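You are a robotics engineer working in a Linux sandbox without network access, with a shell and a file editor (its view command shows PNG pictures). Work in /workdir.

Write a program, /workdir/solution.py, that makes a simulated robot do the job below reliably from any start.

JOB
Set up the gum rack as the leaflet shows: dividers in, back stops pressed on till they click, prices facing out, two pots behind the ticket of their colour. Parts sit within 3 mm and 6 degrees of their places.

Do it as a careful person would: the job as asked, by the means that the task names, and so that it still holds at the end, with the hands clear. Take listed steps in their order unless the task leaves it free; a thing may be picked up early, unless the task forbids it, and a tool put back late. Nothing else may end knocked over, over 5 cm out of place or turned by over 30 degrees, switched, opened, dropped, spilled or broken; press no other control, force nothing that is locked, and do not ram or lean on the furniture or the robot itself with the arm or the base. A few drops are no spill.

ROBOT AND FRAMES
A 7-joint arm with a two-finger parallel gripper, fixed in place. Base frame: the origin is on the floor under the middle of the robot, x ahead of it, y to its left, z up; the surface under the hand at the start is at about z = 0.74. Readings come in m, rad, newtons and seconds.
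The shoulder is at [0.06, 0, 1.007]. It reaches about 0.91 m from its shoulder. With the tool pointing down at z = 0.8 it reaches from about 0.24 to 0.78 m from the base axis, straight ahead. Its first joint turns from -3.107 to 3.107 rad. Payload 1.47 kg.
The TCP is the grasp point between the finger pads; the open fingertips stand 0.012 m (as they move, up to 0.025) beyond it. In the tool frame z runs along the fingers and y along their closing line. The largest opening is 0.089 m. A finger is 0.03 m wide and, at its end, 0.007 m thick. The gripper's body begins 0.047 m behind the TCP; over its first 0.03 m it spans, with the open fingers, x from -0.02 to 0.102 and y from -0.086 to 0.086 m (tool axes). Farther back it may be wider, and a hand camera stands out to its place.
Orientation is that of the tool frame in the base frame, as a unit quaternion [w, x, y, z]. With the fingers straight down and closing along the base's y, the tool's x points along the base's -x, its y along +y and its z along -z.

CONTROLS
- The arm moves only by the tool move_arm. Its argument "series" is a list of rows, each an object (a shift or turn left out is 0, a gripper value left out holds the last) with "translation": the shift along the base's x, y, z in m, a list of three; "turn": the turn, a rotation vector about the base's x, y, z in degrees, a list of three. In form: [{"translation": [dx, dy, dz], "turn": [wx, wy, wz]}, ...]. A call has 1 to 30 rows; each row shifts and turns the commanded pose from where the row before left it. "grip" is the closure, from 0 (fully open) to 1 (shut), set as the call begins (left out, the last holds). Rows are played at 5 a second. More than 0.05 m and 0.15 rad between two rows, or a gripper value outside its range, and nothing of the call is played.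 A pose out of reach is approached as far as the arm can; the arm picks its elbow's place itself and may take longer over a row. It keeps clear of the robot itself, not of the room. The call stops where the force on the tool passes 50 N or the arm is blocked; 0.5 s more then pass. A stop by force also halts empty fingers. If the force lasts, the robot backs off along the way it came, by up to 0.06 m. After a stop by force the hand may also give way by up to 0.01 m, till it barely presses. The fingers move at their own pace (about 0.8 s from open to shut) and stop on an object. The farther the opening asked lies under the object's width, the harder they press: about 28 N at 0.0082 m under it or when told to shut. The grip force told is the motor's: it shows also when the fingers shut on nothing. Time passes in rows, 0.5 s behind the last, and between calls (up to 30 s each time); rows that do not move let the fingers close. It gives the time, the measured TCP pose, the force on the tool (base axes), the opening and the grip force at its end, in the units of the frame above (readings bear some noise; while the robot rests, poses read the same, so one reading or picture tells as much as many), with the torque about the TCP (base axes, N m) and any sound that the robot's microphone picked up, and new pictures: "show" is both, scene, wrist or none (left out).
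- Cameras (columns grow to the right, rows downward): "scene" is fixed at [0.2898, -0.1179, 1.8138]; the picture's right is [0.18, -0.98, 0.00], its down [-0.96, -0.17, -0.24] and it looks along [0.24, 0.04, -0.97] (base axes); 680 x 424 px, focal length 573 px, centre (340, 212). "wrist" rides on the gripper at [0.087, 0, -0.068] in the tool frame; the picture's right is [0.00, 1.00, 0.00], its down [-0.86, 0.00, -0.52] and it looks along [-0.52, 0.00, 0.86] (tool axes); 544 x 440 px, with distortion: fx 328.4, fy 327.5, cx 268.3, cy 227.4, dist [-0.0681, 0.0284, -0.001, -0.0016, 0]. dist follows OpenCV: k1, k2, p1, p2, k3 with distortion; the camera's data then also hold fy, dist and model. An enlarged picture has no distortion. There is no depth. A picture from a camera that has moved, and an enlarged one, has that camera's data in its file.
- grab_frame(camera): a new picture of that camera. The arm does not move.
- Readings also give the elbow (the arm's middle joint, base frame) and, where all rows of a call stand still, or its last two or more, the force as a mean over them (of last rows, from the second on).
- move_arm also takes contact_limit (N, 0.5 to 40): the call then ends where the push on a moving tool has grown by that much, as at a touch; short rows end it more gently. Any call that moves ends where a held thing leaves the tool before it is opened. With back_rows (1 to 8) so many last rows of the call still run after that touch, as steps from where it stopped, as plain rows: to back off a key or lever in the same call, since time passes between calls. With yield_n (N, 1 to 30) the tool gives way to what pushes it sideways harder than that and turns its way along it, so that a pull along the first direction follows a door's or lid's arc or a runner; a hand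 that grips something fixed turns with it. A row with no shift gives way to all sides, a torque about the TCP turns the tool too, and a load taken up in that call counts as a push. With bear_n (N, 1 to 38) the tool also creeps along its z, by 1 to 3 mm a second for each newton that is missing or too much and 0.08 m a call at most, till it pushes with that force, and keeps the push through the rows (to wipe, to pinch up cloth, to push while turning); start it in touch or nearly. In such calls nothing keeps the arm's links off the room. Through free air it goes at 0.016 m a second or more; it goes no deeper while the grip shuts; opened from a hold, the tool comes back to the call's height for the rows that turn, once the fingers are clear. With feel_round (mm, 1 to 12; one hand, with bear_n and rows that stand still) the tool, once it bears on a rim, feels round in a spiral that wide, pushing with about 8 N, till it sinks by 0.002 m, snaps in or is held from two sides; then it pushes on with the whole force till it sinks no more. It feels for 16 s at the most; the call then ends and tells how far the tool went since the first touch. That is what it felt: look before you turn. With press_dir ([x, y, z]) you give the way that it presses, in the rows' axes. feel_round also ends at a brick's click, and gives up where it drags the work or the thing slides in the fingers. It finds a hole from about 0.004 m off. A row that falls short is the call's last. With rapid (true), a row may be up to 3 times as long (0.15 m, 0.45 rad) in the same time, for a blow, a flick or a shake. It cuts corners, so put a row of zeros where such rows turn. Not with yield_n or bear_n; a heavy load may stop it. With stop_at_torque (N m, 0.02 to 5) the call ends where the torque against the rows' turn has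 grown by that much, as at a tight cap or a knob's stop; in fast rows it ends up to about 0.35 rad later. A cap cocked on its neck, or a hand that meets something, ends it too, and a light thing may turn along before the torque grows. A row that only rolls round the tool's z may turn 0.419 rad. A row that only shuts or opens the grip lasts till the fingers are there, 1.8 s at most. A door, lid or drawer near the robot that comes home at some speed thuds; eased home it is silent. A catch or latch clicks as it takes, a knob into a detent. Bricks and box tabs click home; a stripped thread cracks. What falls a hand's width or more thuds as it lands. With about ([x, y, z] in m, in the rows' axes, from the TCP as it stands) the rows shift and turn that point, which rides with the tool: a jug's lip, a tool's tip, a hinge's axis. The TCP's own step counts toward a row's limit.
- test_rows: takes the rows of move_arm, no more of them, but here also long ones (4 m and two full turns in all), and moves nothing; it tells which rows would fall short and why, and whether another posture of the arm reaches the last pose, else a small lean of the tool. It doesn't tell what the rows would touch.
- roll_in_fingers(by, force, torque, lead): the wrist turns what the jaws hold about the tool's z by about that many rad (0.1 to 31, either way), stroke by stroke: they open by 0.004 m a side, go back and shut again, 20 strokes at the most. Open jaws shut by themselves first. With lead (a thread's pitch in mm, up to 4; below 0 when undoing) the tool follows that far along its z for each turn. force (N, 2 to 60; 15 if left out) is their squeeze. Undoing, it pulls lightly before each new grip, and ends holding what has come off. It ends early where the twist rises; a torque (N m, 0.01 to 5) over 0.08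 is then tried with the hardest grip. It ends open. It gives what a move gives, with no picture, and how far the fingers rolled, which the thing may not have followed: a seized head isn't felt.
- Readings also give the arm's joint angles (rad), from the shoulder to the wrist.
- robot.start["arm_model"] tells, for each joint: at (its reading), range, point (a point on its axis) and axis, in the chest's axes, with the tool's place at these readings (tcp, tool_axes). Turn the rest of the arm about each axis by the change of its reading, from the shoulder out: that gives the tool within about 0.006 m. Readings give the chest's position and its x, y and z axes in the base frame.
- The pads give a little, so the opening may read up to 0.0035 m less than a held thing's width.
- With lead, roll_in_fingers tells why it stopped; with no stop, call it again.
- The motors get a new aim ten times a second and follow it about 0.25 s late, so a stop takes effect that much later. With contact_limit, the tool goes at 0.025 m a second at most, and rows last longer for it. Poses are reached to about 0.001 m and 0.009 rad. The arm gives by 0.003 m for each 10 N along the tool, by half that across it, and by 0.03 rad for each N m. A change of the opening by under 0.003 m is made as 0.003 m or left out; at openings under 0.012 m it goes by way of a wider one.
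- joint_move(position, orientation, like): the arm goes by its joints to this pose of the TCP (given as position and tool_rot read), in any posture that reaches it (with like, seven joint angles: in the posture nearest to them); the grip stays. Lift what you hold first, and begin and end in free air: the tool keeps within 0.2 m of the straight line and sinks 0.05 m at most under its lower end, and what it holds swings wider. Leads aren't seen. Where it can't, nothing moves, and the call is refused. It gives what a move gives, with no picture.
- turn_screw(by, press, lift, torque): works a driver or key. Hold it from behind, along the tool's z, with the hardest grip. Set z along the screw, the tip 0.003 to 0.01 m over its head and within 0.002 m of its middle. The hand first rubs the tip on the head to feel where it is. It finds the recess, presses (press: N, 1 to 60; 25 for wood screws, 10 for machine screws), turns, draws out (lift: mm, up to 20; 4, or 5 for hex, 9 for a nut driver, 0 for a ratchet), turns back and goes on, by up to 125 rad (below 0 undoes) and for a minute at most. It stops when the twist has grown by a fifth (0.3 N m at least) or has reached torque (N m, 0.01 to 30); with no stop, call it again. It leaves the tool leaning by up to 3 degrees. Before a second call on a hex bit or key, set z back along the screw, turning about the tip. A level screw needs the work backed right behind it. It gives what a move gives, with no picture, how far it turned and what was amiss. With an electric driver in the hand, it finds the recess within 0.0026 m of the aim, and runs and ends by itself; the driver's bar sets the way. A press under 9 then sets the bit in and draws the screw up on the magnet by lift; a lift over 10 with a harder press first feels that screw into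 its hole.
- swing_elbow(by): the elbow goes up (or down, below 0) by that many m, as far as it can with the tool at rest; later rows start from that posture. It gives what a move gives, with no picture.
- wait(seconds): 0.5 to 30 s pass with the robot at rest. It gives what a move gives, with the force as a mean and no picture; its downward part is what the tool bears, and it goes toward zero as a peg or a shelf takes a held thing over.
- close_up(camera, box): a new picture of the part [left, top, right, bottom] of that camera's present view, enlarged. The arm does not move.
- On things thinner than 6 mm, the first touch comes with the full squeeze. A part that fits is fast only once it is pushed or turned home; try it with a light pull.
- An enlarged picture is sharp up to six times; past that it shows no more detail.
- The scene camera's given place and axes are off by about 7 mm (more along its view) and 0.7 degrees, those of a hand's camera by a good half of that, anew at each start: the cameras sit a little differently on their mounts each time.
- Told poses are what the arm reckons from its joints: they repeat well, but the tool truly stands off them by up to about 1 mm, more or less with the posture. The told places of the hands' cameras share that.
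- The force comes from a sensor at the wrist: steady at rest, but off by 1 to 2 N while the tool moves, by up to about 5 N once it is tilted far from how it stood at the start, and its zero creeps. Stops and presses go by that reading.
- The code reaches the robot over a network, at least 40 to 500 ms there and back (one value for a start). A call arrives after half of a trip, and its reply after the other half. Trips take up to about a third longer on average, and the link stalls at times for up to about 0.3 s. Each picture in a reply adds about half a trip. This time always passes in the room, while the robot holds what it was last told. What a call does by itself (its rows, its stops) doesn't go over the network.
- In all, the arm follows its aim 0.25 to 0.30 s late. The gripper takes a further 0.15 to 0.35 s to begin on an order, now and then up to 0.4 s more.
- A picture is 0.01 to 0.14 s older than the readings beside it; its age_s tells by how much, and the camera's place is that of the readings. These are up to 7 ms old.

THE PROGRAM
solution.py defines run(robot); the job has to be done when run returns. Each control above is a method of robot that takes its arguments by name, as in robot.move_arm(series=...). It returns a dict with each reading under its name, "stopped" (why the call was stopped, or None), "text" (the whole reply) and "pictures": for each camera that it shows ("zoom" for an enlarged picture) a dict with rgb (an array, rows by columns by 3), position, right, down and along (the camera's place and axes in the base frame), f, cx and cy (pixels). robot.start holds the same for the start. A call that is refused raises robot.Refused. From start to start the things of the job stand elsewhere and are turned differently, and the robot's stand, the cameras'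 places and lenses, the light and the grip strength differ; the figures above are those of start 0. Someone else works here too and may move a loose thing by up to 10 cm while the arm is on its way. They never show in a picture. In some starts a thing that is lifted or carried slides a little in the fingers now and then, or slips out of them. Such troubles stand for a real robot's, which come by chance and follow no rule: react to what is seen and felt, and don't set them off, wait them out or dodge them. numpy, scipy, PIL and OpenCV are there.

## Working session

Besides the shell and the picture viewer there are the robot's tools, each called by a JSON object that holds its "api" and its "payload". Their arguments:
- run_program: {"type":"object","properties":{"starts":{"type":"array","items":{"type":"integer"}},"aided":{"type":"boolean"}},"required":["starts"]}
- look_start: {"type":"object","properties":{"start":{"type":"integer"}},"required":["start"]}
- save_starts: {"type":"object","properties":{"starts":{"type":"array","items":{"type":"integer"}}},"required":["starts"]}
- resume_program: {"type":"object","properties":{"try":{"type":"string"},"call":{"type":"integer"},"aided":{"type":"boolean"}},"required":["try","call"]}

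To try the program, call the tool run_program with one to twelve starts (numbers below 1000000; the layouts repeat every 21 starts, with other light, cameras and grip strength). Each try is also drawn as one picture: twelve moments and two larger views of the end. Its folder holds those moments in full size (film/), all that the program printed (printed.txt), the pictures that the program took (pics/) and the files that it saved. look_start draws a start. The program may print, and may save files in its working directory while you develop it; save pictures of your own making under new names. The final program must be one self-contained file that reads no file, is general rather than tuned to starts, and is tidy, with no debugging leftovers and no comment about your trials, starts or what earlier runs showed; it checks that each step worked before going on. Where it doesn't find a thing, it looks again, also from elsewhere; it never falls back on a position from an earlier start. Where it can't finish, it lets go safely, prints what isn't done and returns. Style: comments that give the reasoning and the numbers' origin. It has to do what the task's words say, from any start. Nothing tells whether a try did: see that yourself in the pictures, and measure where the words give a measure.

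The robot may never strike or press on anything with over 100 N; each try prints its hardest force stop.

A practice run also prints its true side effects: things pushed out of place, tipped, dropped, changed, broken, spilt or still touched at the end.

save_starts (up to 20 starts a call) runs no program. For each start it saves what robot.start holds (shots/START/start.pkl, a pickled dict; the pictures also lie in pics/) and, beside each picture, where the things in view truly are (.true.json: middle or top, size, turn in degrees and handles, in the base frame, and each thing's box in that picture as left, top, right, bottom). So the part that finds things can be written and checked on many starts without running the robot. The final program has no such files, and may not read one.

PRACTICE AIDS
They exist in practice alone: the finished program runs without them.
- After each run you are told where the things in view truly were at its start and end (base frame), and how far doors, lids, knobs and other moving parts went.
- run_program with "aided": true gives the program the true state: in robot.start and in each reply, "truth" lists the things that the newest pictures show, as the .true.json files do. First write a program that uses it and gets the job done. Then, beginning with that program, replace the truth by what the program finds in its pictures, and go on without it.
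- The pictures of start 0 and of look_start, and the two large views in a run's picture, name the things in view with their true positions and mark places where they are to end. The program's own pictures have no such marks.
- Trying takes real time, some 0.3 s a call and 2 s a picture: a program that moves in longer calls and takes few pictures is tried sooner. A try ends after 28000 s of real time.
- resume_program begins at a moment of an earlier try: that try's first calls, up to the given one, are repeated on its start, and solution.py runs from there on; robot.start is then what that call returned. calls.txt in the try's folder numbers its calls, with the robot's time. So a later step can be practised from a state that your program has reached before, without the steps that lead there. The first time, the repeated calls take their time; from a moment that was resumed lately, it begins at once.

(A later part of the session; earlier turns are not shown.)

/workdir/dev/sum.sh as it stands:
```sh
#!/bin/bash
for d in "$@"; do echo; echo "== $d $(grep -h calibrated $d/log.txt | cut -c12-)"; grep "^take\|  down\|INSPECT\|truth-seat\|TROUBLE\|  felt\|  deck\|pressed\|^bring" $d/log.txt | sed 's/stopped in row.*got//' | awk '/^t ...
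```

```bash
cd /workdir; cat dev/p4_job.py; cat dev/dbg.py
```

```text
# ---------------------------------------------------------------- the parts

HALF_TURN = flat(0, 0, 0, np.pi)
ALL_ROUND = np.arange(0, 360, 12) * DEG
FIXED = 1e-5                                    # the spread of what is known
ON_TABLE = (0.01, 0.01, 0.7 * MM, 0.002, 0.002, 0.1)


@dataclass(eq=False)
class Sought:
    """A thing that stands on the table; see Plan.find."""
    name: str
    count: int
    shape: list
    colour: int
    size: float
    height: float
    turns: np.ndarray


@dataclass(eq=False)
class Kind:
    """A kind of part. Lengths are millimetres in the part's own frame."""
    name: str
    shape: list
    source: Sought      # the part itself, or the stand that it comes in
    slots: list         # where it may be in that
    pinch: tuple        # where the pads take it, 10 mm behind their tips
    width: float        # between the pads
    entry: float        # from this height over the table its seat can touch it
    marks: list         # points that have to meet the seat ...
    play: tuple         # ... within so much along x and y


def stand_with(stand, slots, shape):
    """A stand whose slots may be full or empty."""
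    parts = [piece for slot in slots for piece in moved(shape, slot)]
    for piece in parts:
        piece.colour = OTHER
    return stand + parts


THE_DECK = Sought("deck", 1, DECK, DARK, 0.2, 0.012, ALL_ROUND)
DIVIDERS = Sought("divider stand", 1, stand_with(DIVIDER_STAND, DIVIDER_SLOTS, DIVIDER), WOOD,
                  0.15, 0.022, ALL_ROUND[:15])
PRICES = Sought("ticket stand", 1, stand_with(TICKET_STAND, TICKET_SLOTS, TICKETS[OTHER]), WOOD,
                0.09, 0.022, ALL_ROUND[:15])
STOPS = Sought("back stop", 3, BACK_STOP, ORANGE, 0.05, 0.03, ALL_ROUND)

A_DIVIDER = Kind("divider", DIVIDER, DIVIDERS, DIVIDER_SLOTS, (0, 0, 32), 4, RAIL_TOP,
                 [(-83, 0, 0), (83, 0, 0)], (0.8, 0.6))
A_STOP = Kind("back stop", BACK_STOP, STOPS, [], (0, -18, 48), 5, STUD_TOP,
              [(0, -7, 0), (0, 12, 0)], (0.6, 0.55))
A_TICKET = {colour: Kind(f"{name} ticket", TICKETS[colour], PRICES, TICKET_SLOTS, (0, 0, 36), 4,
                         RAIL_TOP, [(-23, 0, 0), (23, 0, 0)], (0.7, 0.6))
            for colour, name in FLAVOURS.items()}
A_POT = {colour: Kind(f"{name} pot", POTS[colour],
                      Sought(f"{name} pot", 2, POTS[colour], colour, 0.04, 0.06, [0]), [],
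                      (0, 0, 75.5), 34.6, 73, [(0, 0, 0), (0, 0, 50)], (1.0, 2.0))
         for colour, name in FLAVOURS.items()}
ALL_SOUGHT = [THE_DECK, DIVIDERS, PRICES, STOPS] + [kind.source for kind in A_POT.values()]


def is_pot(kind):
    return kind in A_POT.values()


def is_ticket(kind):
    return kind in A_TICKET.values()


def steps_for(lanes):
    """(kind, seat on the deck) in the leaflet's order; `lanes` are the flavours from the left."""
    def seat(x, y, yaw=0):
        return flat(x * MM, y * MM, SEAT * MM, yaw * DEG)

    pairs = list(zip(LANES, lanes))
    # Pots are turned so that the fingers open across the lane, where there is room.
    return ([(A_DIVIDER, seat(x, 2.5, 90)) for x in NOTCHES]
            + [(A_STOP, seat(x, 53)) for x in LANES]
            + [(A_TICKET[colour], seat(x, -87.5)) for x, colour in pairs]
            + [(A_POT[colour], seat(x, y, 90)) for y in (6, -45.8) for x, colour in pairs])


def grasp(kind, heading, lean=0.0, roll=0.0):
    """The tool's pose in the part's frame."""
    back = finger_reach(kind.width * MM) - 10 * MM
    return hand(np.array(kind.pinch) * MM, heading, lean) @ twist([0, 0, 0, roll, 0, 0]) @ flat(0, 0, -back)


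def share(view, frame, xs, ys, zs, colour):
    """How much of a grid of points (mm, in `frame`) shows this colour."""
    labels = view.labels_at(apply(frame, np.array(list(itertools.product(xs, ys, zs))) * MM))
    labels = labels[labels != UNSEEN]
    return (labels == colour).mean() if len(labels) else 0.0


def facing(view, ticket, colour):
    """The ticket's pose with the price towards its -y; None if it is seen edge on.
    The back is plain, while the price is on a white label."""
    eye = unit(apply(inv(ticket), view.eye) - (0, 0, 30 * MM))
    if abs(eye[1]) < 0.15:
        return None
    plain = share(view, ticket, range(-15, 16, 3), [2 * np.sign(eye[1])], range(26, 41, 2), colour)
    log("  plain", plain, eye[1])  #DBG
    return ticket if (plain > 0.5) == (eye[1] > 0) else ticket @ HALF_TURN


# ---------------------------------------------------------------- the job

class Job:
    def __init__(self, robot):
        self.robot, self.arm = robot, Arm(robot)
        self.spots = {sought: [] for sought in ALL_SOUGHT}      # where things were last seen
        self.deck = None
        self.lanes = None
        self.placed = []            # (kind, pose on the deck) of the parts that are in
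        self.held = None            # the held part's pose in the tool frame

    def rack(self, without=None):
        """The parts that are in, in the deck's frame."""
        return [piece for kind, seat in self.placed if seat is not without
                for piece in moved(kind.shape, seat)]

    # ---- finding things

    def search(self, view, sought, near=None):
        """(score, pose) of what may be the sought thing in a view, best first."""
        plan = Plan(view, self.arm.level, None if near is None else near[:2, 3],
                    0.5 if near is None else 0.16 + sought.size)
        shape = sought.shape + (self.rack() if sought is THE_DECK else [])
        found = []
        for score, guess in plan.find(shape, sought.colour, sought.size, sought.height, sought.turns):
            # Wood and orange also show on the floor, so the table has to lie round it.
            ring = [apply(flat(*guess[:3, 3], angle), (0.02 + 0.7 * sought.size, 0, 0)) for angle in ALL_ROUND]
            around = view.labels_at(np.array(ring))
            if (around == TABLE).sum() < 0.2 * (around != UNSEEN).sum() or self.is_placed(sought, guess):
                continue
            place, agreement = self.refine([view], sought, guess)
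            log("  cand", sought.name, place, score, agreement)  #DBG
            if agreement > 0.4:
                found.append((score + agreement, place))
        return distinct(found, 0.6 * sought.size)

    def refine(self, views, sought, guess, slack=4 * MM):
        """Lays a thing that stands on the table on the edges in the views."""
        shape, covers = sought.shape, []
        if sought is THE_DECK:
            # Pots hide most of the deck; then what stands in it has to serve as well.
            crowded = any(is_pot(kind) for kind, _ in self.placed)
            shape, covers = (shape + self.rack(), []) if crowded else (shape, self.rack())
        elif sought in (DIVIDERS, PRICES):
            shape, covers = shape[:1], shape[1:]
        guess = flat(*guess[:2, 3], self.arm.level, yaw_of(guess))
        spread = ON_TABLE if len(sought.turns) > 1 else ON_TABLE[:5] + (FIXED,)
        return measure(views, shape, guess, spread, slack, covers)[:2]

    def is_placed(self, sought, place):
        return any(kind.source is sought and apart(self.deck @ seat, place) < 0.015
                   for kind, seat in self.placed if not kind.slots)

    def survey(self, everywhere=False):
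        """Looks over the table from above, and to the sides while something is missing."""
        arm, views = self.arm, []
        found = {sought: [] for sought in ALL_SOUGHT}

        def left(sought):
            return sought.count - sum(kind.source is sought and not kind.slots for kind, _ in self.placed)

        side = 1 if arm.azimuth(arm.tool[:3, 3]) > 0 else -1
        for azimuth in np.array([40, 0, -40, -80, 80]) * side * DEG:
            if len(views) >= 3 and not everywhere and all(
                    sum(score > 1.3 for score, _ in found[sought]) >= left(sought) for sought in ALL_SOUGHT):
                break
            # From here the camera looks straight down on a strip from 0.26 to 0.88 m out.
            arm.travel(arm.outwards(azimuth, 0.5, 0.36, lean=34 * DEG))
            views.append(arm.look())
            for sought in ALL_SOUGHT:
                found[sought] = distinct(found[sought] + self.search(views[-1], sought), 0.6 * sought.size)
        for sought in ALL_SOUGHT:
            self.spots[sought] = [place for _, place in found[sought][:left(sought)]]
            log("survey", sought.name, *[x for item in found[sought] for x in item])  #DBG
        return views

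    def visit(self, sought):
        """Goes to look at where such a thing was last seen: (view, its pose now)."""
        arm = self.arm
        for sweep in range(3):
            spots = self.spots[sought]
            while spots:
                spots.sort(key=lambda spot: norm(spot[:2, 3]))
                arm.view(apply(spots[0], (0, 0, sought.height)),
                         face=spots[0][:3, 1] if sought is PRICES else None)
                view = arm.look()
                found = [place for score, place in self.search(view, sought, spots[0]) if score > 1.1]
                if found:
                    spots[0] = min(found, key=lambda place: apart(place, spots[0]))
                    return view, spots[0]
                del spots[0]
            if sweep < 2:
                self.survey(everywhere=sweep > 0)
        raise Trouble(f"no {sought.name} is to be seen")

    def locate(self, kind):
        """The pose of a part of this kind that is still to go in, and what stands round it."""
        for _ in range(2):
            view, place = self.visit(kind.source)
            if not kind.slots:
                return place, []
            colour, top = kind.shape[0].colour, 48 if is_ticket(kind) else 44
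            for slot in sorted(kind.slots, key=lambda slot: norm((place @ slot)[:2, 3])):
                stand = moved(kind.source.shape[:1], inv(slot))
                part, agreement, _ = measure([view], kind.shape, place @ slot,
                                             (MM, MM, FIXED, 0.04, FIXED, 0.01), 3 * MM, stand)
                coloured = share(view, part, range(-18, 19, 3), [0], [top], colour)
                log("  slot", kind.name, part, agreement, coloured)  #DBG
                if agreement > 0.5 and coloured > 0.6:
                    part = facing(view, part, colour) if is_ticket(kind) else part
                    if part is not None:
                        return part, moved(kind.source.shape[:1], inv(part) @ place)
        raise Trouble(f"no {kind.name} is in its stand")

    def see_deck(self, views):
        """Measures the deck anew. False if it is not where it was."""
        deck, agreement = self.refine(views, THE_DECK, self.deck, 3 * MM)
        log("  deck", deck, agreement)  #DBG
        if agreement > 0.55:
            self.deck = self.spots[THE_DECK][0] = deck
        return agreement > 0.55

    # ---- getting ready

    def stand_ready(self):
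        """Raises the elbow and turns the camera outwards, where the last joint is centred."""
        arm = self.arm
        azimuth = arm.azimuth(arm.tool[:3, 3])
        ready = arm.outwards(azimuth, 0.5, 0.36, lean=34 * DEG)
        try:
            arm.note(self.robot.joint_move(
                position=ready[:3, 3].tolist(), like=arm.posture(ready).tolist(),
                orientation=np.roll(Rotation.from_matrix(ready[:3, :3]).as_quat(), 1).tolist()))
        except self.robot.Refused:
            arm.travel(ready)

    def read_leaflet(self, views):
        arm = self.arm
        arm.leaflet, length = find_leaflet(views, arm.level)
        lanes = [read_lanes(view, arm.leaflet) for view in views] if arm.leaflet is not None else []
        log("leaflet", arm.leaflet, length, lanes)  #DBG
        self.lanes = next((order for order in lanes if order), None)
        if self.lanes is None:
            raise Trouble("the leaflet cannot be read")

    def see_fingers(self):
        """Finds the camera's true place on the hand from the shut fingers, and returns the
        view. It may be 10 mm off its told place, so the fit starts from all over that range."""
        arm = self.arm
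        azimuth = arm.azimuth(arm.tool[:3, 3])
        arm.grip(0)
        round_tips = np.array([(15, -9, 12), (15, -9, 22), (15, -4, 26), (15, 4, 26), (15, 9, 22), (15, 9, 12)]) * MM
        for turn in [azimuth] + sorted(np.arange(-70, 71, 20) * DEG, key=lambda a: abs(a - azimuth)):
            arm.travel(arm.outwards(turn, 0.5, 0.36, lean=34 * DEG))
            view = arm.look(3, apply(arm.tool, (0.015, 0, 0.012)))
            fits = []
            for shift in itertools.product(np.arange(-12, 13, 4) * MM, repeat=2):
                start = arm.mount @ flat(*shift)
                tips = Sight(view, SHUT_FINGERS, lambda x, start=start: inv(start @ flat(*x)))
                x, _ = fit([tips], [3 * MM] * 3, 2.5 * MM)
                fits.append((tips.agreement(x) - norm(x + (*shift, 0)), start @ flat(*x)))
            agreement, mount = max(fits, key=lambda item: item[0])
            view.in_hand, view.camera = [], view.tool @ mount
            behind = view.labels_at(apply(view.tool, round_tips))
            log("fingers", agreement, behind, untwist(inv(arm.mount) @ mount) * 1e3)  #DBG
            if agreement > 0.9 and DARK not in behind:      # black on black would mislead
                arm.mount = mount
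                arm.grip(FULL_OPENING)
                return view
        raise Trouble("the fingers cannot be made out in the hand camera")

    def calibrate(self, fingers):
        """Finds the camera's true aim, and the table's height, from the deck seen from three
        sides together with the view of the fingers. False if these do not agree."""
        arm = self.arm
        deck, mount = self.visit(THE_DECK)[1], arm.mount
        middle = deck[:3, 3]
        # Unknown: the mount, the deck, and how far the tool stands off each told pose.
        spread = [2 * MM] * 3 + [0.007] * 3 + [0.01] * 3 + [0.001, 0.001, 0.05] + [0.3 * MM] * 9
        sights = [Sight(fingers, SHUT_FINGERS, lambda x: inv(mount @ twist(x[:6])))]
        for first, turn, lean, distance in ((12, 0, 10, 0.3), (15, -110, 0, 0.25), (18, 110, 0, 0.25)):
            ahead = flat(*-apply(mount, (0, 0, distance)))
            options = [(abs(other - turn) * DEG, hand(middle, arm.azimuth(middle) + other * DEG, lean * DEG) @ ahead)
                       for other in range(turn - 40, turn + 41, 10)]
            arm.travel(arm.easiest(options, arm.strain))
            view = arm.look(1.2, middle)

            def place(x, first=first, tool=view.tool):
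                return inv(flat(*x[first:first + 3]) @ tool @ mount @ twist(x[:6])) @ deck @ twist(x[6:12])

            sights.append(Sight(view, DECK, place, moved(view.in_hand, inv(deck) @ view.tool)))
        x, _ = fit(sights, spread, 5 * MM)
        log("calibrated", x[:6] * 1e3, np.array([s.agreement(x) for s in sights]), deck @ twist(x[6:12]))  #DBG
        dbg_fit(sights, x, x, 0)  #DBG
        if min(sight.agreement(x) for sight in sights) < 0.7:
< truncated lines 306-354 >
...x()
        above = top - apply(grip, arm.outline())[:, 2].min() + 12 * MM
        spread = (2 * MM, 2 * MM, 0.4 * MM, 0.03 if kind.slots else 0.002, 0.002, FIXED if is_pot(kind) else 0.05)
        arm.travel(arm.within_reach(raised(part @ grip, above)), grip=opening)
        view = arm.look()
        part, agreement, _ = measure([view], kind.shape, part, spread, 4 * MM, covers)
        log("  hover", part, agreement)  #DBG
        dbg_cmp(kind, part)  #DBG
        if agreement < 0.55:
            raise Trouble(f"the {kind.name} is not where it was")
        upright = flat(*(apply(part, np.array(kind.pinch) * MM) - flat(0, 0, 0, yaw_of(part))[:3, :3] @ kind.pinch * MM), yaw_of(part))
        goal = upright @ grip
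        arm.follow([arm.within_reach(raised(goal, above))])
        if not arm.follow([goal], 5 * MM, contact_limit=6):
            arm.follow([arm.within_reach(raised(arm.tool, above))])
            raise Trouble(f"the fingers met something on the way to the {kind.name}")
        if np.abs(step_between(arm.tool, goal) / GRID).max() > 0.7:
            arm.follow([goal])
        log("  at grasp", step_between(arm.tool, goal) * 1e3, arm.joints)  #DBG
        arm.grip(0)
        log("  gripped", arm.opening * 1e3, arm.force)  #DBG
        if not width - 4 * MM < arm.opening < width + 2.5 * MM:
            arm.grip(width + 20 * MM)
            raise Trouble(f"the fingers did not close on the {kind.name}")
        # The pads centre the part and turn it flat; along them it stays as it stood.
        offset = apply(inv(arm.tool) @ upright, np.array(kind.pinch) * MM) - apply(inv(grip), np.array(kind.pinch) * MM)
        pitch = untwist(inv(arm.tool) @ goal)[4]
        square = hand(grip[:3, 3], heading_of(grip), untwist(inv(hand(grip[:3, 3], heading_of(grip))) @ grip)[4])
        centre = apply(inv(grip), np.array(kind.pinch) * MM) + offset * (1, 0, 1)
        self.held = pose(centre, (twist([0, 0, 0, 0, pitch, 0]) @ inv(square))[:3, :3]) @ pose(-np.array(kind.pinch) * MM)
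        self.gripped, arm.load = self.held, moved(kind.shape, self.held)
        self.anchor = self.held  #DBG
        if not kind.slots:
            del self.spots[kind.source][0]
        arm.follow([arm.within_reach(raised(arm.tool, 0.02), 2 * MM)], 8 * MM)
        log("  lifted", arm.opening * 1e3, arm.force, arm.stopped)  #DBG
        return seat

    # ---- putting it in

    def see_held(self, kind, views):
        """Measures the part in the fingers. The pads hold it centred and flat, but it can
        slide and tip between them. Seen edge on, its depth is unsure by about 1 mm, so the
        known depth is kept unless the picture clearly speaks against it."""
        arm = self.arm
        pinch = pose(np.array(kind.pinch) * MM)
        shape, spin = moved(kind.shape, inv(pinch)), FIXED if is_pot(kind) else 0.005
        start = arm.tool @ self.gripped @ pinch
        dbg_dump(kind, views, self.anchor, arm)  #DBG
        loose, agreement, _ = measure(views, shape, start, (4 * MM, 0.3 * MM, 5 * MM, 0.002, 0.06, spin), 6 * MM, held=True)
        slid = untwist(inv(start) @ loose) * (1, 0, 1, 0, 1, 0)
        log("  loose", slid * 1e3, agreement)  #DBG
        dbg_cmp(kind, loose @ inv(pinch))  #DBG
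        if agreement > 0.5 and (np.abs(slid[::2]) > (2 * MM, 4 * MM, 0.05)).any():
            start = start @ twist(slid)
            self.gripped = inv(arm.tool) @ start @ inv(pinch)
        place, agreement, _ = measure(views, shape, start, (MM, 0.3 * MM, 0.4 * MM, 0.002, 0.006, spin), 1.5 * MM, held=True)
        held = inv(arm.tool) @ place @ inv(pinch)
        log("  held", untwist(inv(self.gripped) @ held) * 1e3, agreement)  #DBG
        dbg_cmp(kind, arm.tool @ held)  #DBG
        if agreement > 0.5:
            self.held, arm.load = held, moved(kind.shape, held)
        return agreement > 0.5

    def line_up(self, kind, seat):
        """Steps the arm on its grid until the part's marks are over their places. Tilting
        by one step moves the part's foot by about half a millimetre, which fills the gaps."""
        arm = self.arm
        marks = np.array(kind.marks) * MM
        marks = np.vstack([marks, marks + (0, 0, 12 * MM)])
        near = np.array([(x, y, 0, *turn) for x, y, *turn in itertools.product((-1, 0, 1), repeat=5)])
        for attempt in range(9):
            goal = seat @ inv(self.held)
            exact = step_between(arm.tool, goal) * (1, 1, 0, 1, 1, 1)
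            steps = np.vstack([np.zeros(6), (np.round(exact / GRID) + near) * GRID])
            points = apply(arm.tool @ self.held, marks)
            after = points + steps[:, None, :3] + np.cross(steps[:, None, 3:], points - arm.tool[:3, 3])
            miss = np.abs(apply(inv(seat), after) - marks)[..., :2] / (np.array(kind.play) * MM)
            costs = miss.max(axis=(1, 2)) + 5 * norm(steps[:, 3:] - exact[3:], axis=1)
            log("  line", costs[0], costs.min(), steps[costs.argmin()] / GRID)  #DBG
            if costs[0] < max(0.45, costs.min() + 0.1) or attempt == 8:
                return
            arm.follow([stepped(arm.tool, steps[costs.argmin()])])

    def height(self, seat):
        """How far the held part's foot is above its seat."""
        return (self.arm.tool @ self.held)[2, 3] - seat[2, 3]

    def put(self, kind, seat):
        arm = self.arm
        entry = (kind.entry - SEAT) * MM
        arm.travel(arm.aloft(self.deck @ seat @ inv(self.held)))
        view = arm.look()
        if not self.see_held(kind, [view, arm.look(3, apply(arm.tool @ self.held, (0, 0, 0.02)) + arm.tool[:3, 0] * 0.025)]):
            raise Trouble("held lost")
        view.in_hand = finger_shape(arm.opening) + arm.load
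        if not self.see_deck([view]):
            raise Trouble("deck lost")
        for attempt in range(4):
            arm.follow([raised(self.deck @ seat, entry + 4 * MM) @ inv(self.held)], 0.02)
            views = [arm.look(), arm.look(3, apply(arm.tool @ self.held, (0, 0, 0.02)) + arm.tool[:3, 0] * 0.025)]
            if not self.see_held(kind, views):
                raise Trouble("held lost")
            for view in views:
                view.in_hand = finger_shape(arm.opening) + arm.load
            if not self.see_deck(views):
                raise Trouble("deck lost")
            place = self.deck @ seat
            self.line_up(kind, place)
            down = self.height(place)
            path_ok = arm.follow([raised(arm.tool, -7 * MM)], 1.5 * MM, contact_limit=5)
            log("  entered", self.height(place) * 1e3, arm.force, arm.stopped)  #DBG
            if path_ok and self.height(place) > 6 * MM:
                path_ok = arm.follow([raised(arm.tool, 4 * MM - self.height(place))], 4 * MM, contact_limit=6)
            if path_ok:
                arm.follow([raised(arm.tool, -3 * MM - self.height(place))], 1.5 * MM, contact_limit=5)
            log("  down", self.height(place) * 1e3, arm.force, arm.stopped, untwist(inv(place) @ arm.tool @ self.held) * 1e3)  #DBG
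            if self.height(place) > entry - 3 * MM and not is_pot(kind):
                arm.play([np.zeros(6)] * 5, bear_n=8, feel_round=3, press_dir=[0, 0, -1])
                log("  felt", self.height(place) * 1e3, arm.force, arm.stopped, untwist(inv(place) @ arm.tool @ self.held) * 1e3)  #DBG
            if kind is A_STOP and self.height(place) < entry - 2 * MM:
                for force in (12, 20, 29, 38):
                    arm.play([np.zeros(6)] * 5, bear_n=force)
                    log("  pressed", self.height(place) * 1e3, arm.force, arm.heard)  #DBG
                    if arm.heard:
                        break
            if arm.heard if kind is A_STOP else self.height(place) < 10 * MM:
                break
        else:
            raise Trouble(f"the {kind.name} does not go in")
        arm.grip(kind.width * MM + 12 * MM)
        self.held, arm.load = None, []
        arm.follow([raised(arm.tool, 0.035)], 0.012)

    def inspect(self, kind, seat):
        arm = self.arm
        place = self.deck @ seat
        arm.grip(FULL_OPENING)
        arm.view(apply(place, (0, 0, 0.02)), 0.26, face=None if is_pot(kind) else place[:3, 1])
        view = arm.look()
        self.placed.append((kind, seat))
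        self.see_deck([view])
        place = self.deck @ seat
        spread = (3 * MM, 3 * MM, 0.3 * MM, 0.005, 0.005, FIXED) if is_pot(kind) else (0.5 * MM, 0.5 * MM, 3 * MM, 0.03, 0.02, 0.01)
        part, agreement, _ = measure([view], kind.shape, place, spread, 3 * MM, moved(DECK + self.rack(seat), inv(seat)))
        log("INSPECT", kind.name, untwist(inv(place) @ part) * 1e3, agreement)  #DBG
        dbg_seat(kind, seat)  #DBG
        if agreement > 0.5:
            self.placed[-1] = (kind, inv(self.deck) @ part)

    def run(self):
        self.stand_ready()
        fingers = self.see_fingers()
        self.read_leaflet(self.survey())
        if not any(self.calibrate(fingers) for _ in range(3)):
            raise Trouble("the camera cannot be calibrated on the deck")
        for kind, seat in steps_for(self.lanes):
            for attempt in range(3):
                try:
                    way_in = self.take(kind, seat)
                    if way_in is None:
                        self.bring_near(kind)
                        continue
                    self.put(kind, way_in)
                    self.inspect(kind, seat)
                    break
                except Trouble as trouble:
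                    log("TROUBLE", trouble)  #DBG
                    if self.held is not None:
                        raise

    def free_spot(self, near, radius):
        """The bare piece of table, in easy reach, that is nearest to `near`."""
        arm = self.arm
        plan = Plan(arm.look(), arm.level, cell=4 * MM)
        bare = cv2.morphologyEx((plan.labels == TABLE).astype(np.uint8), cv2.MORPH_CLOSE, np.ones((2, 2)))
        room = cv2.distanceTransform(bare, cv2.DIST_L2, 3) * plan.cell
        rows, columns = np.nonzero(room > radius)
        places = plan.corner + np.c_[columns, rows] * plan.cell
        out = norm(places - arm.shoulder[:2], axis=1)
        places = places[(out > 0.35) & (out < 0.66)]
        return places[norm(places - near, axis=1).argmin()] if len(places) else None

    def bring_near(self, kind):
        """Sets the held part down where it can be taken again with the fingers upright."""
        arm = self.arm
        start = arm.tool @ self.held
        azimuth = arm.azimuth(start[:3, 3])
        for swing in (0, 20, -20, 40, -40):
            arm.travel(arm.outwards(azimuth + swing * DEG, 0.5, 0.3, lean=25 * DEG))
            spot = self.free_spot(start[:2, 3], 0.05)
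            if spot is not None:
                break
        else:
            raise Trouble("there is no room on the table")
        options = [(abs(wrap(yaw - yaw_of(start))) * 0.1, flat(*spot, arm.level, yaw)) for yaw in ALL_ROUND]
        place = arm.easiest(options, lambda place: arm.strain(place @ inv(self.held)))
        log("bring", place)  #DBG
        arm.travel(raised(place, 8 * MM) @ inv(self.held))
        arm.follow([raised(arm.tool, -0.012)], 1.5 * MM, contact_limit=4)
        arm.grip(arm.opening + 16 * MM)
        self.held, arm.load = None, []
        self.spots[kind.source].append(place)
        arm.follow([raised(arm.tool, 0.04)], 0.012)


def run(robot):
    dbg_start(robot)  #DBG
    try:
        Job(robot).run()
    except Trouble as trouble:
        print("Not done:", trouble)


DBG = {"n": 0, "save": False, "log": None, "tag": ""}
def log(*a):
    def f(v):
        if isinstance(v, np.ndarray) and v.shape == (4, 4):
            u = untwist(v); return "<" + " ".join(f"{x*1e3:.1f}" for x in u[:3]) + "|" + " ".join(f"{x/DEG:.1f}" for x in u[3:]) + ">"
        if isinstance(v, np.ndarray): return "[" + " ".join(f"{x:.2f}" for x in v.ravel()) + "]"
        if isinstance(v, (float, np.floating)): return f"{v:.2f}"
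        return str(v)
    s = " ".join(f(v) for v in a)
    if DBG["log"] is None: print(s)
    else: DBG["log"].write(s + "\n"); DBG["log"].flush()
def dbg_fit(sights, x, unsure, agreement):
    DBG["n"] += 1
    if DBG["log"] is not None or DBG["save"]:
        log("   fit", DBG["n"], x[:6] * 1e3, "sd", unsure[:6] * 1e3, "agree", agreement, [len(s.points) for s in sights])
    if DBG["save"]:
        ims = []
        for s in sights:
            im = (255 * (s.view.rgb[:, :, ::-1] / 255) ** 0.7).astype(np.uint8); im = cv2.copyMakeBorder(im, 0, 600, 0, 0, 0)[:446].copy()
            ok = s.clear & (np.abs(s.misses(x)) < max(1.0, 0.3 * MM * s.scale))
            for u, o in zip(s.view.pixels(apply(s.place(x), s.points)), ok):
                cv2.circle(im, tuple(np.round(u).astype(int).tolist()), 1, (0, 255, 0) if o else (0, 0, 255), -1)
            ims.append(im)
        cv2.imwrite(f"{DBG['tag']}fit{DBG['n']:03d}.jpg", np.hstack(ims), [1, 80])
def dbg_start(robot):
    DBG["log"] = open("log.txt", "w"); DBG["save"] = True; DBG["truth"] = []; DBG["deck"] = None
def dbg_reply(arm, reply):
    DBG["time"] = reply.get("time")
    if DBG["log"] is None: return
    t = reply.get("text", "")
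    extra = {k: v for k, v in reply.items() if k not in ('stopped','text','time','position','tool_rot','contact_force','mean force','ft_torque','gripper_width','grip_force','joint angles','elbow','pictures','truth','arm_model','chest position','chest axes') and 'joints allow' not in k}
    log("      t", reply.get("time"), np.array(reply["position"]) * 1e3, "w", reply["gripper_width"] * 1e3, "F", np.array(reply["contact_force"]), "j", np.array(reply["joint angles"]), reply.get("stopped") or "", extra or "")
def dbg_truth(reply):
    if reply.get("truth") is not None: DBG["truth"] = [t for t in reply["truth"] if isinstance(t, dict)]
def dbg_near(kind, frame):
    h = max(p.corners[:, 2].max() + p.radius for p in kind.shape if p.corners is not None)
    c = apply(frame, (0, 0, h / 2)); key = kind.name.split()[-1]
    ts = [t for t in DBG.get("truth", []) if key in t["name"]]
    if not ts: return None
    t = min(ts, key=lambda t: norm(np.array(t["centre"]) - c))
    return (np.array(t["centre"]) - c) @ frame[:3, :3] * 1e3, t["yaw"], round(yaw_of(frame) / DEG, 1), t.get("tilt")
def dbg_cmp(kind, frame):
    r = dbg_near(kind, frame)
    if r: log("    truth-est", *r)
def dbg_seat(kind, seat):
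    d = [t for t in DBG.get("truth", []) if t["name"] == "lane deck"]
    if d:
        r = dbg_near(kind, flat(*d[0]["centre"][:2], 0.74, d[0]["yaw"] * DEG) @ seat)
        if r: log("    truth-seat", *r)
def dbg_dump(kind, views, anchor, arm):
    if not DBG.get("dump", True): return
    import pickle
    DBG["k"] = DBG.get("k", 0) + 1
    pics = [dict(v.picture, rgb=cv2.imencode(".png", v.picture["rgb"])[1]) for v in views]
    pickle.dump(dict(name=kind.name, pics=pics, tool=arm.tool, w=arm.opening, mount=arm.mount, gain=[v.gain for v in views], anchor=anchor, truth=DBG["truth"]), open(f"held{DBG['k']:03d}.pkl", "wb"))
```

```bash
cd /workdir; sed -n 303,358p dev/p4_job.py; bash dev/sum.sh runs/010_start*
```

```text
        log("calibrated", x[:6] * 1e3, np.array([s.agreement(x) for s in sights]), deck @ twist(x[6:12]))  #DBG
        dbg_fit(sights, x, x, 0)  #DBG
        if min(sight.agreement(x) for sight in sights) < 0.7:
            return False
        arm.mount, self.deck = mount @ twist(x[:6]), deck @ twist(x[6:12])
        arm.level, self.spots[THE_DECK] = self.deck[2, 3], [self.deck]
        return True

    # ---- taking a part

    def choose_grasp(self, kind, part, seat):
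        """(the part's pose, the tool's pose in its frame, its seat) for the easiest way in.
        Far parts need a leaning tool; where that is no good for the seat, seat is None."""
        arm = self.arm
        spins = np.arange(0, 360, 15) * DEG if is_pot(kind) else [0]
        seats = [seat, seat @ HALF_TURN] if is_pot(kind) or kind is A_DIVIDER else [seat]
        options = []
        for spin, heading, lean in itertools.product(spins, [0] if is_pot(kind) else [0, np.pi], np.arange(-10, 41, 5) * DEG):
            turned_part = part @ flat(0, 0, 0, spin)
            cost = 2 * abs(lean) + (lean < 0) * 0.2 + 0.05 * abs(wrap(yaw_of(turned_part) + heading - arm.azimuth(part[:3, 3])))
            if kind is A_STOP:
                options.append((cost + (lean != 0) * 1.5, (turned_part, grasp(kind, heading, lean), None if lean else seat)))
                options += [(cost + 1.6, (turned_part, grasp(kind, heading + np.pi / 2, lean), None))]
                continue
            if is_pot(kind):
                options.append((cost + 1, (turned_part, grasp(kind, heading, lean), None)))
            # A flat part can rock 5 degrees in its stand, which gains 20 mm of reach.
            for roll in np.arange(-6, 7, 2) * DEG if kind.slots else [0]:
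                options += [(cost + 6 * abs(roll), (turned_part, grasp(kind, heading, lean, roll), other)) for other in seats]

        def strain(option):
            place, grip, other = option
            load = moved(kind.shape, inv(grip))
            total = arm.strain(place @ grip, load)
            if other is not None and total < np.inf:
                total += arm.strain(raised(self.deck @ other @ grip, 0.04), load)
            return total

        return arm.easiest(options, strain)

    def take(self, kind, seat):
        """Picks a part up. Returns the seat, turned as suits the grip, or None."""
        arm = self.arm
        if abs(arm.joints[2]) > 0.5:
            arm.note(self.robot.swing_elbow(by=0.1))
        part, covers = self.locate(kind)
        part, grip, seat = self.choose_grasp(kind, part, seat)
        across = abs(grip[0, 1]) > 0.7
        width = (44 if across else kind.width) * MM
        log("take", kind.name, part, "grip", grip, "joints", arm.posture(part @ grip))  #DBG
        opening = float(1 - (width + 20 * MM) / FULL_OPENING)
        top = corners_of(kind.shape)[:, 2].max()
        above = top - apply(grip, arm.outline())[:, 2].min() + 12 * MM
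        spread = (2 * MM, 2 * MM, 0.4 * MM, 0.03 if kind.slots else 0.002, 0.002, FIXED if is_pot(kind) else 0.05)
        arm.travel(arm.within_reach(raised(part @ grip, above)), grip=opening)
        view = arm.look()

== runs/010_start0 [0.26 -0.24 -1.48 -0.45 -3.13 -3.45] [1.00 0.82 0.85 0.77] <489.1 -55.1 738.8|0.0 -0.0 -19.2>
|div: dn0.7 I0.2,-0.5,-0.6/0.97 T0.7,-0.9|div: dn-0.1 I0.2,-0.6,-0.7/0.97 T-0.3,-0.6|div: dn-0.1 I-0.1,-0.7,-0.5/0.99 T0.0,-0.9|div: d0.55 TROUBLE deck lost
== runs/010_start1 [0.38 -1.37 -2.69 -8.22 -3.23 2.67] [0.86 0.95 0.91 0.95] <462.0 -77.8 739.3|-0.0 -0.1 -18.3>
|div: dn0.0 I-0.1,-0.3,-1.1/0.99 T0.1,-0.7|div: dn-0.6 I-0.1,-0.4,-0.8/0.99 T0.3,-0.7|div: dn-0.9 I0.1,-0.0,-0.6/0.99 T-0.8,-0.0|div: dn-0.5 I0.5,-0.8,-0.9/1.00 T-0.4,-0.9|bacs: dn1.1 p0.8 p0.3 p-0.3snap I-0.3,0.3,0.8/0.84 T-0.5,-0.5|bacs: dn0.7 p0.4 p0.4 p-0.9snap I-0.1,0.2,1.8/0.84 T-62.5,-0.5|bacs: BRING|bacs: dn1.4 p1.1 p-0.1snap I-0.0,0.3,-0.1/0.91 T-0.2,1.1|mint: dn1.7 I-0.2,0.1,-0.6/1.00 T-0.7,-0.7|peat: dn1.7 I-0.2,0.1,-0.1/1.00 T-0.7,0.5|blut: dn-0.6 I0.0,-0.0,-0.2/0.97 T-1.4,0.5|minp: dn1.7 I-0.2,-0.9,0.1/0.83 T-0.9,0.0|peap: dn3.2 I-1.0,-0.7,0.1/0.90 T-0.9,0.7|blup: dn2.5 I-0.8,-1.0,0.0/0.92 T-0.3,-0.6|minp: dn0.4 I-0.9,-0.9,0.2/0.97 T-1.0,0.1|peap: dn1.1 I-0.6,-0.7,0.2/0.86 T-0.7,-0.1|blup: dn0.2 I-0.1,-0.9,0.1/0.88 T-0.4,-0.4
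== runs/010_start3 [-0.00 0.18 -2.26 4.46 0.34 -5.45] [1.00 0.99 0.91 0.98] <536.5 22.3 739.7|-0.0 0.1 171.3>
|div: dn-0.2 I-0.4,0.3,-1.1/1.00 T-1.1,0.4|div: dn-0.3 I0.2,0.2,-1.3/1.00 T-0.4,0.7|div: dn-0.3 I-0.0,0.2,-1.2/1.00 T-0.8,0.9|div: dn2.0 I-0.5,0.1,-1.2/1.00 T0.0,0.3|bacs: BRING|bacs: BRING|bacs: BRING|bacs: BRING|bacs: BRING|bacs: BRING TROUBLE stopped in row 10: the held thing left the tool; the commanded pose is now the measured one
== runs/010_start6 [-0.23 -0.69 -2.45 -3.10 2.55 1.48] [1.00 0.95 0.93 1.00] <622.2 -56.3 739.4|-0.0 0.1 165.3>
|div: dn-0.7 I-0.4,0.3,-0.3/1.00 T-0.4,-0.3|div: dn-0.9 I-0.1,0.3,-1.4/1.00 T-0.3,-0.4|div: dn-0.7 I-0.3,0.3,-1.2/0.99 T-0.5,0.5|div: TROUBLE stopped in row 6: the held thing left the tool; the commanded pose is now the measured one
== runs/010_start7 [-0.09 -0.20 -2.56 1.05 0.21 -2.63] [1.00 0.93 0.93 0.99] <498.5 -118.6 739.3|-0.0 0.0 -25.1>
|div: dn-0.7 I-0.2,-0.1,-1.4/1.00 T-0.4,-0.5|div: dn-0.7 I0.3,-0.2,-1.3/0.99 T-0.3,-0.2|div: dn-0.9 I0.4,-0.4,-1.1/1.00 T0.2,-0.8|div: dn-0.4 I0.5,-0.2,-1.0/0.99 T-0.1,0.3|bacs: dn0.5 p0.1 p-0.8snap I-0.5,0.2,-0.8/0.86 T0.8,0.1|bacs: dn0.6 p0.4 p-0.1 p-0.9snap I-0.6,0.3,-0.5/0.84 T-61.6,1.0|bacs: BRING|bacs: BRING|bacs: dn0.7 p0.6 p0.2 p-0.8snap I0.2,0.4,0.8/0.88 T0.7,-0.6|mint: dn-0.5 I0.0,-0.0,4.8/0.95 T-0.7,2.0|peat: dn-0.6 I0.1,-0.2,1.5/1.00 T-0.6,-1.1|blut: dn-0.6 I0.2,0.1,-3.3/0.96 T0.1,1.7|minp: dn2.5 I0.5,-1.1,0.0/0.83 T1.0,-1.4|peap: dn2.7 I-1.9,-0.6,0.0/0.91 T-1.5,-0.1|blup: dn-0.4 I0.7,-1.1,0.1/0.83 T0.3,-1.2|minp: dn-0.1 I-0.0,-0.1,0.1/0.97 T0.1,0.5|peap: dn2.5 I-1.2,0.4,0.1/0.97 T-1.1,1.3|blup: dn2.9 I-0.9,-0.2,0.1/0.96 T-1.5,0.2
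== runs/010_start8 [-0.18 -0.13 -1.49 0.11 1.39 -3.73] [1.00 0.89 0.84 0.91] <433.1 -53.5 739.6|0.2 -0.1 -167.7>
|div: dn0.9 I0.3,0.7,-1.1/1.00 T-0.0,0.5|div: dn0.2 I-0.2,0.4,-0.5/1.00 T-0.7,1.3|div: dn0.1 I0.1,0.2,-0.6/1.00 T0.3,0.8|div: dn-0.4 I-0.5,0.1,-0.7/1.00 T-0.9,-0.4|bacs: d0.64 dn0.9 p0.4 p-0.6snap I0.5,0.3,-1.4/0.75 T0.7,-0.1|bacs: BRING|bacs: BRING|bacs: BRING|bacs: BRING|bacs: BRING|bacs: BRING|mint: dn3.9 I-0.1,0.2,-1.3/0.91 T1.3,-0.8|peat: dn5.1 I0.4,-0.1,0.5/0.92 T1.7,-0.8|blut: dn17.3 FELT2.6 I-0.1,-0.1,-1.9/1.00 T1.3,0.4|minp: dn-0.1 I-0.1,1.0,0.1/0.95 T-0.9,0.3|peap: dn2.5 I-0.7,0.5,0.1/0.92 T-0.9,-0.1|blup: dn-0.1 I0.3,0.6,0.1/0.99 T1.3,0.1|minp: dn0.1 I0.2,0.8,0.1/0.80 T-0.1,0.9|peap: dn2.6 I-0.2,0.3,0.1/0.82 T-0.3,-0.4|blup: dn2.8 I-0.9,0.1,0.1/0.82 T-0.3,-0.8
```

View /workdir/runs/010_start1/film.png

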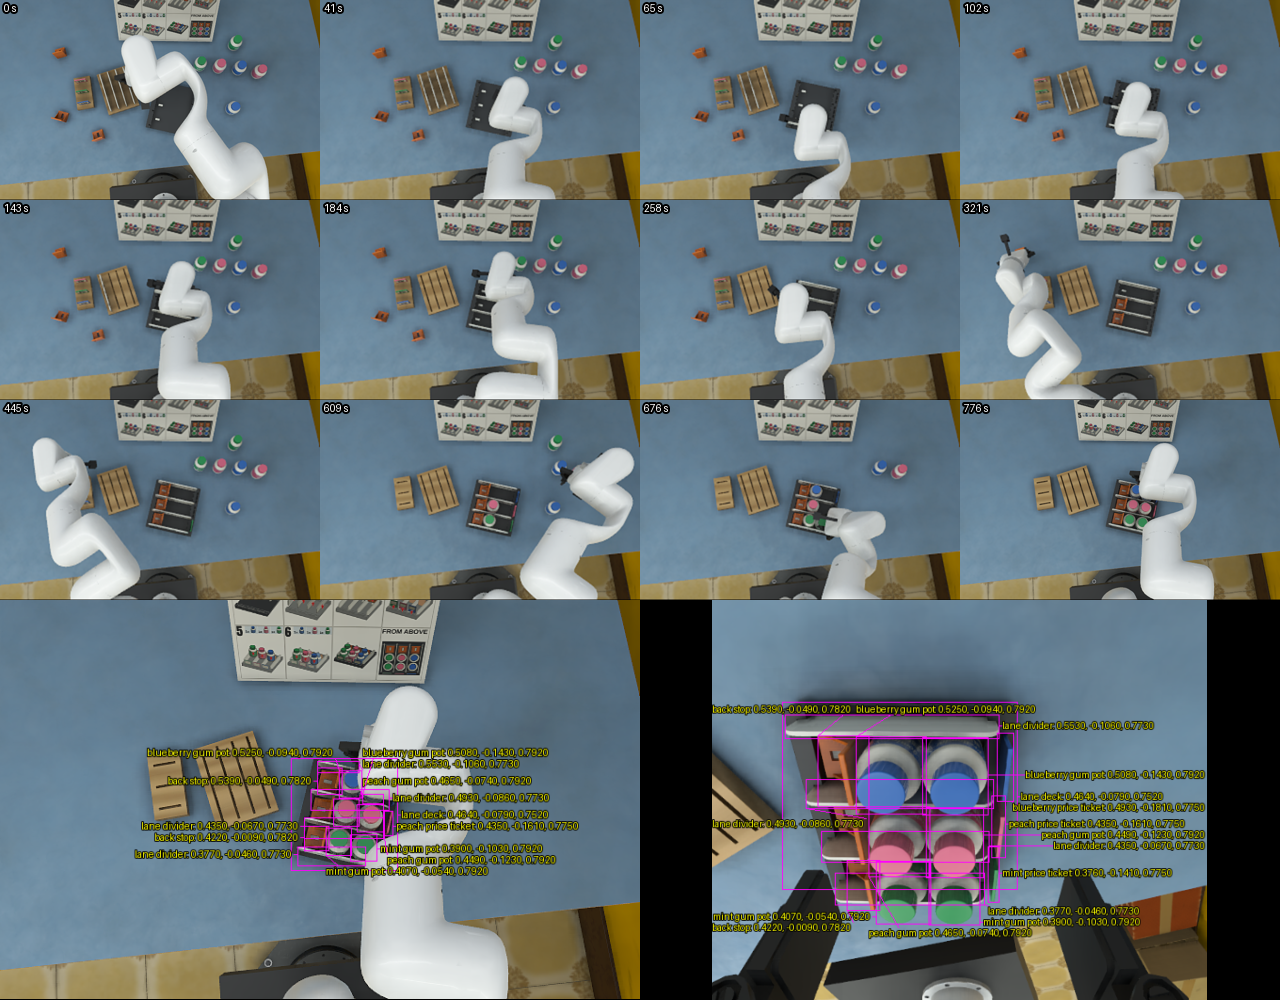

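```bash
cd /workdir; grep -h "^take back\|^bring\|  hover.*\|TROUBLE" runs/010_start3/log.txt | tail -22 | cut -c1-220; echo; grep -h "^take back\|^bring" runs/010_start8/log.txt | cut -c1-220; echo; tail -12 runs/010_start6/log.txt | cut -c1-260; echo; tail -14 runs/010_start0/log.txt | cut -c1-220
```

```text
  hover <614.2 204.6 749.4|0.2 -0.0 2.8> 0.98
  hover <612.8 239.0 749.3|0.2 -0.0 2.8> 1.00
  hover <611.1 272.8 749.0|-0.1 -0.0 2.7> 0.71
take back stop <496.6 528.9 739.6|0.0 -0.0 -97.4> grip <3.6 -18.0 61.3|-0.0 -165.0 -0.0> joints [0.87 0.74 0.00 1.54 0.23 0.65 -0.74]
  hover <496.5 528.7 739.3|-0.0 0.0 -97.7> 1.00
bring <475.9 511.4 739.7|-0.0 -0.0 -96.0>
take back stop <476.0 511.9 739.7|0.0 -0.0 -95.9> grip <1.2 -18.0 61.7|-0.0 -175.0 -0.0> joints [0.90 0.74 0.00 1.49 0.06 0.84 -0.61]
  hover <475.8 511.2 739.0|-0.0 0.1 -96.4> 0.99
bring <475.5 509.2 739.7|-0.0 -0.0 -96.0>
take back stop <476.1 510.6 739.6|0.0 -0.0 -96.0> grip <1.2 -18.0 61.7|-0.0 -175.0 -0.0> joints [0.90 0.73 0.00 1.49 0.06 0.84 -0.61]
  hover <476.0 509.9 739.1|-0.0 0.0 -96.4> 1.00
bring <474.4 511.7 739.7|-0.0 -0.0 -96.0>
take back stop <475.1 512.4 739.6|0.0 -0.0 -95.9> grip <1.2 -18.0 61.7|-0.0 -175.0 -0.0> joints [0.90 0.74 0.00 1.49 0.06 0.84 -0.61]
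  hover <474.8 512.2 739.2|-0.0 0.0 -96.1> 0.99
bring <473.1 513.5 739.7|-0.0 -0.0 -96.0>
take back stop <473.3 514.7 739.6|0.0 -0.0 -96.1> grip <1.2 -18.0 61.7|-0.0 -175.0 -0.0> joints [0.90 0.74 0.00 1.49 0.06 0.84 -0.60]
  hover <473.1 514.1 739.2|0.0 0.0 -96.4> 0.99
bring <470.0 514.8 739.7|-0.0 -0.0 -96.0>
take back stop <470.7 516.3 739.9|0.0 -0.0 -96.4> grip <1.2 -18.0 61.7|-0.0 -175.0 -0.0> joints [0.91 0.74 0.00 1.49 0.06 0.84 -0.59]
  hover <470.1 514.8 739.3|-0.0 0.0 -96.5> 0.99
bring <469.0 515.8 739.7|-0.0 -0.0 -96.0>
TROUBLE stopped in row 10: the held thing left the tool; the commanded pose is now the measured one

take back stop <488.1 343.5 738.8|-0.0 0.0 -77.3> grip <-0.0 -18.0 61.8|0.0 180.0 0.0> joints [0.69 0.43 0.00 1.98 0.00 0.73 -1.10]
take back stop <588.6 422.0 739.8|0.0 -0.0 -100.4> grip <2.4 -18.0 61.6|-0.0 -170.0 -0.0> joints [0.66 0.75 0.00 1.49 0.16 0.78 -0.84]
bring <574.6 412.5 739.6|-0.0 -0.0 -96.0>
take back stop <575.1 412.7 739.7|0.0 -0.0 -95.9> grip <1.2 -18.0 61.7|-0.0 -175.0 -0.0> joints [0.68 0.74 0.00 1.49 0.08 0.86 -0.84]
bring <574.0 413.3 739.6|-0.0 -0.0 -96.0>
take back stop <574.7 413.3 739.7|0.0 -0.0 -96.1> grip <1.2 -18.0 61.7|-0.0 -175.0 -0.0> joints [0.68 0.74 0.00 1.49 0.08 0.86 -0.84]
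bring <574.4 410.1 739.6|-0.0 -0.0 -96.0>
take back stop <575.0 410.5 739.7|0.0 -0.0 -95.8> grip <1.2 -18.0 61.7|-0.0 -175.0 -0.0> joints [0.67 0.73 0.00 1.49 0.08 0.86 -0.85]
bring <575.2 408.9 739.6|-0.0 -0.0 -96.0>
take back stop <575.7 409.5 739.8|0.0 -0.0 -95.8> grip <1.2 -18.0 61.7|-0.0 -175.0 -0.0> joints [0.67 0.73 0.00 1.49 0.08 0.86 -0.85]
bring <576.4 407.2 739.6|-0.0 -0.0 -96.0>
take back stop <576.2 407.9 739.7|0.0 -0.0 -95.8> grip <1.2 -18.0 61.7|-0.0 -175.0 -0.0> joints [0.67 0.73 0.00 1.50 0.08 0.86 -0.85]
bring <577.3 407.0 739.6|-0.0 -0.0 -96.0>

   fit 184 [0.12 -0.01 -0.05 2.63 -0.12 0.23] sd [0.34 0.24 0.31 5.63 1.96 0.96] agree 1.00 [157]
  hover <556.3 209.9 748.9|0.3 -0.0 4.4> 1.00
    truth-est [0.76 0.13 1.05] -86.00 4.40 0
      t 149.40 [556.30 209.40 827.60] w 24.10 F [0.20 0.00 0.10] j [0.01 0.43 0.42 1.94 -0.24 0.82 0.49]  
      t 151.60 [556.70 209.90 795.00] w 24.10 F [0.20 0.00 0.00] j [0.03 0.50 0.40 1.95 -0.27 0.75 0.51]  
  at grasp [-0.45 -0.15 -0.36 -0.00 -0.00 -5.61] [0.03 0.50 0.40 1.95 -0.27 0.75 0.51]
      t 153.10 [556.70 209.80 794.80] w 4.10 F [0.20 -0.20 0.00] j [0.03 0.50 0.39 1.95 -0.27 0.75 0.51]  
  gripped 4.10 [0.20 -0.20 0.00]
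      t 154.50 [557.00 210.00 815.70] w 4.10 F [0.30 0.00 -0.40] j [0.02 0.46 0.41 1.94 -0.25 0.80 0.49]  
  lifted 4.10 [0.30 0.00 -0.40] None
      t 156.30 [551.60 166.40 890.10] w 0.00 F [0.40 0.20 0.00] j [-0.02 0.26 0.38 1.96 -0.12 0.94 0.68] stopped in row 6: the held thing left the tool; the commanded pose is now the measured one {'heard': 'thud', 'stopped in row 6': 'the held thing left the t
TROUBLE stopped in row 6: the held thing left the tool; the commanded pose is now the measured one

  held [-0.01 -0.04 0.51 -0.47 -6.72 2.62] 0.99
    truth-est [-0.35 -0.66 0.76] -19.00 70.80 0
   fit 215 [-0.58 0.56 0.15 1.43 -0.17 -0.19] sd [0.15 0.08 0.20 1.75 1.66 1.32] agree 0.75 [287]
  deck <489.1 -54.9 738.9|0.1 -0.0 -19.1> 0.75
      t 152.00 [577.30 -82.90 812.30] w 4.00 F [0.00 0.00 -0.30] j [-0.55 0.42 0.42 2.01 -0.25 0.76 -1.23]  
   fit 216 [-0.27 -0.00 1.56 -1.02 -12.19 2.41] sd [0.09 0.05 0.55 1.69 5.19 0.91] agree 1.00 [107, 30]
  loose [-0.27 -0.00 1.56 -0.00 -12.19 0.00] 1.00
    truth-est [-0.73 -0.93 -0.60] -19.00 71.20 1
   fit 217 [-0.18 0.00 0.56 -0.79 -7.38 2.00] sd [0.07 0.06 0.33 1.75 3.77 1.02] agree 1.00 [107, 30]
  held [0.06 -0.02 0.56 -0.79 -7.38 2.00] 1.00
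    truth-est [-0.76 -0.94 0.40] -19.00 71.20 1
   fit 218 [0.04 -0.01 0.30 1.66 -0.51 1.77] sd [0.06 0.16 0.17 1.46 1.83 1.76] agree 0.55 [128, 13]
  deck <489.1 -54.9 739.1|0.1 -0.0 -19.0> 0.55
TROUBLE deck lost
```

```bash
cd /workdir; tail -22 runs/010_start3/log.txt | cut -c1-260; ls runs/010_start0/fit* | tail -3; cat runs/010_start3/printed.txt
```

```text
  cand back stop <469.5 517.6 739.8|0.0 -0.0 -7.9> 0.79 0.47
   fit 216 [-0.39 0.45 0.32 1.00 -0.08 17.14] sd [0.19 0.18 0.68 1.93 1.99 8.33] agree 0.53 [223]
  cand back stop <469.4 515.3 740.0|0.0 0.1 173.0> 0.80 0.53
   fit 217 [0.94 -1.11 0.05 0.13 0.21 9.30] sd [0.16 0.20 0.67 1.97 1.98 8.68] agree 0.58 [231]
  cand back stop <468.4 516.6 739.8|-0.0 0.0 83.0> 0.78 0.58
take back stop <470.7 516.3 739.9|0.0 -0.0 -96.4> grip <1.2 -18.0 61.7|-0.0 -175.0 -0.0> joints [0.91 0.74 0.00 1.49 0.06 0.84 -0.59]
      t 329.50 [452.60 516.50 835.90] w 24.80 F [-0.20 -0.10 -0.20] j [0.77 0.70 0.18 1.46 -0.10 0.92 -0.49]  
   fit 218 [1.53 -0.47 -0.60 -0.91 0.14 -2.96] sd [0.16 0.08 0.30 1.63 1.92 3.43] agree 0.99 [225]
  hover <470.1 514.8 739.3|-0.0 0.0 -96.5> 0.99
    truth-est [-0.19 -0.15 0.73] -96.00 -96.50 0
      t 331.10 [452.40 515.90 835.80] w 24.80 F [0.00 0.10 -0.30] j [0.76 0.69 0.19 1.48 -0.09 0.90 -0.50]  
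      t 333.40 [452.30 516.30 800.50] w 24.80 F [0.10 -0.30 -0.30] j [0.76 0.74 0.18 1.49 -0.10 0.84 -0.50]  
      t 334.60 [452.20 515.50 800.80] w 24.80 F [0.00 -0.10 -0.30] j [0.77 0.74 0.18 1.49 -0.11 0.85 -0.49]  
  at grasp [-0.09 0.15 0.19 5.12 0.36 0.54] [0.77 0.74 0.18 1.49 -0.11 0.85 -0.49]
      t 336.10 [452.10 515.50 800.70] w 4.80 F [-0.10 -0.10 -0.20] j [0.77 0.74 0.18 1.49 -0.11 0.85 -0.49]  
  gripped 4.80 [-0.10 -0.10 -0.20]
      t 337.70 [451.90 515.20 822.10] w 4.80 F [-0.20 -0.30 -0.70] j [0.77 0.71 0.19 1.48 -0.10 0.89 -0.49]  
  lifted 4.80 [-0.20 -0.30 -0.70] None
      t 340.80 [371.30 391.20 1038.70] w 4.80 F [-0.20 -0.20 -0.50] j [0.67 -0.24 0.22 2.24 0.09 0.70 -0.06]  
bring <469.0 515.8 739.7|-0.0 -0.0 -96.0>
      t 344.00 [449.80 513.70 860.60] w 0.00 F [-0.10 0.00 -0.10] j [0.77 0.65 0.18 1.47 -0.08 0.96 -0.51] stopped in row 10: the held thing left the tool; the commanded pose is now the measured one {'heard': 'thud', 'stopped in row 10': 'the held thing left t
TROUBLE stopped in row 10: the held thing left the tool; the commanded pose is now the measured one
runs/010_start0/fit216.jpg
runs/010_start0/fit217.jpg
runs/010_start0/fit218.jpg
Not done: stopped in row 10: the held thing left the tool; the commanded pose is now the measured one
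```

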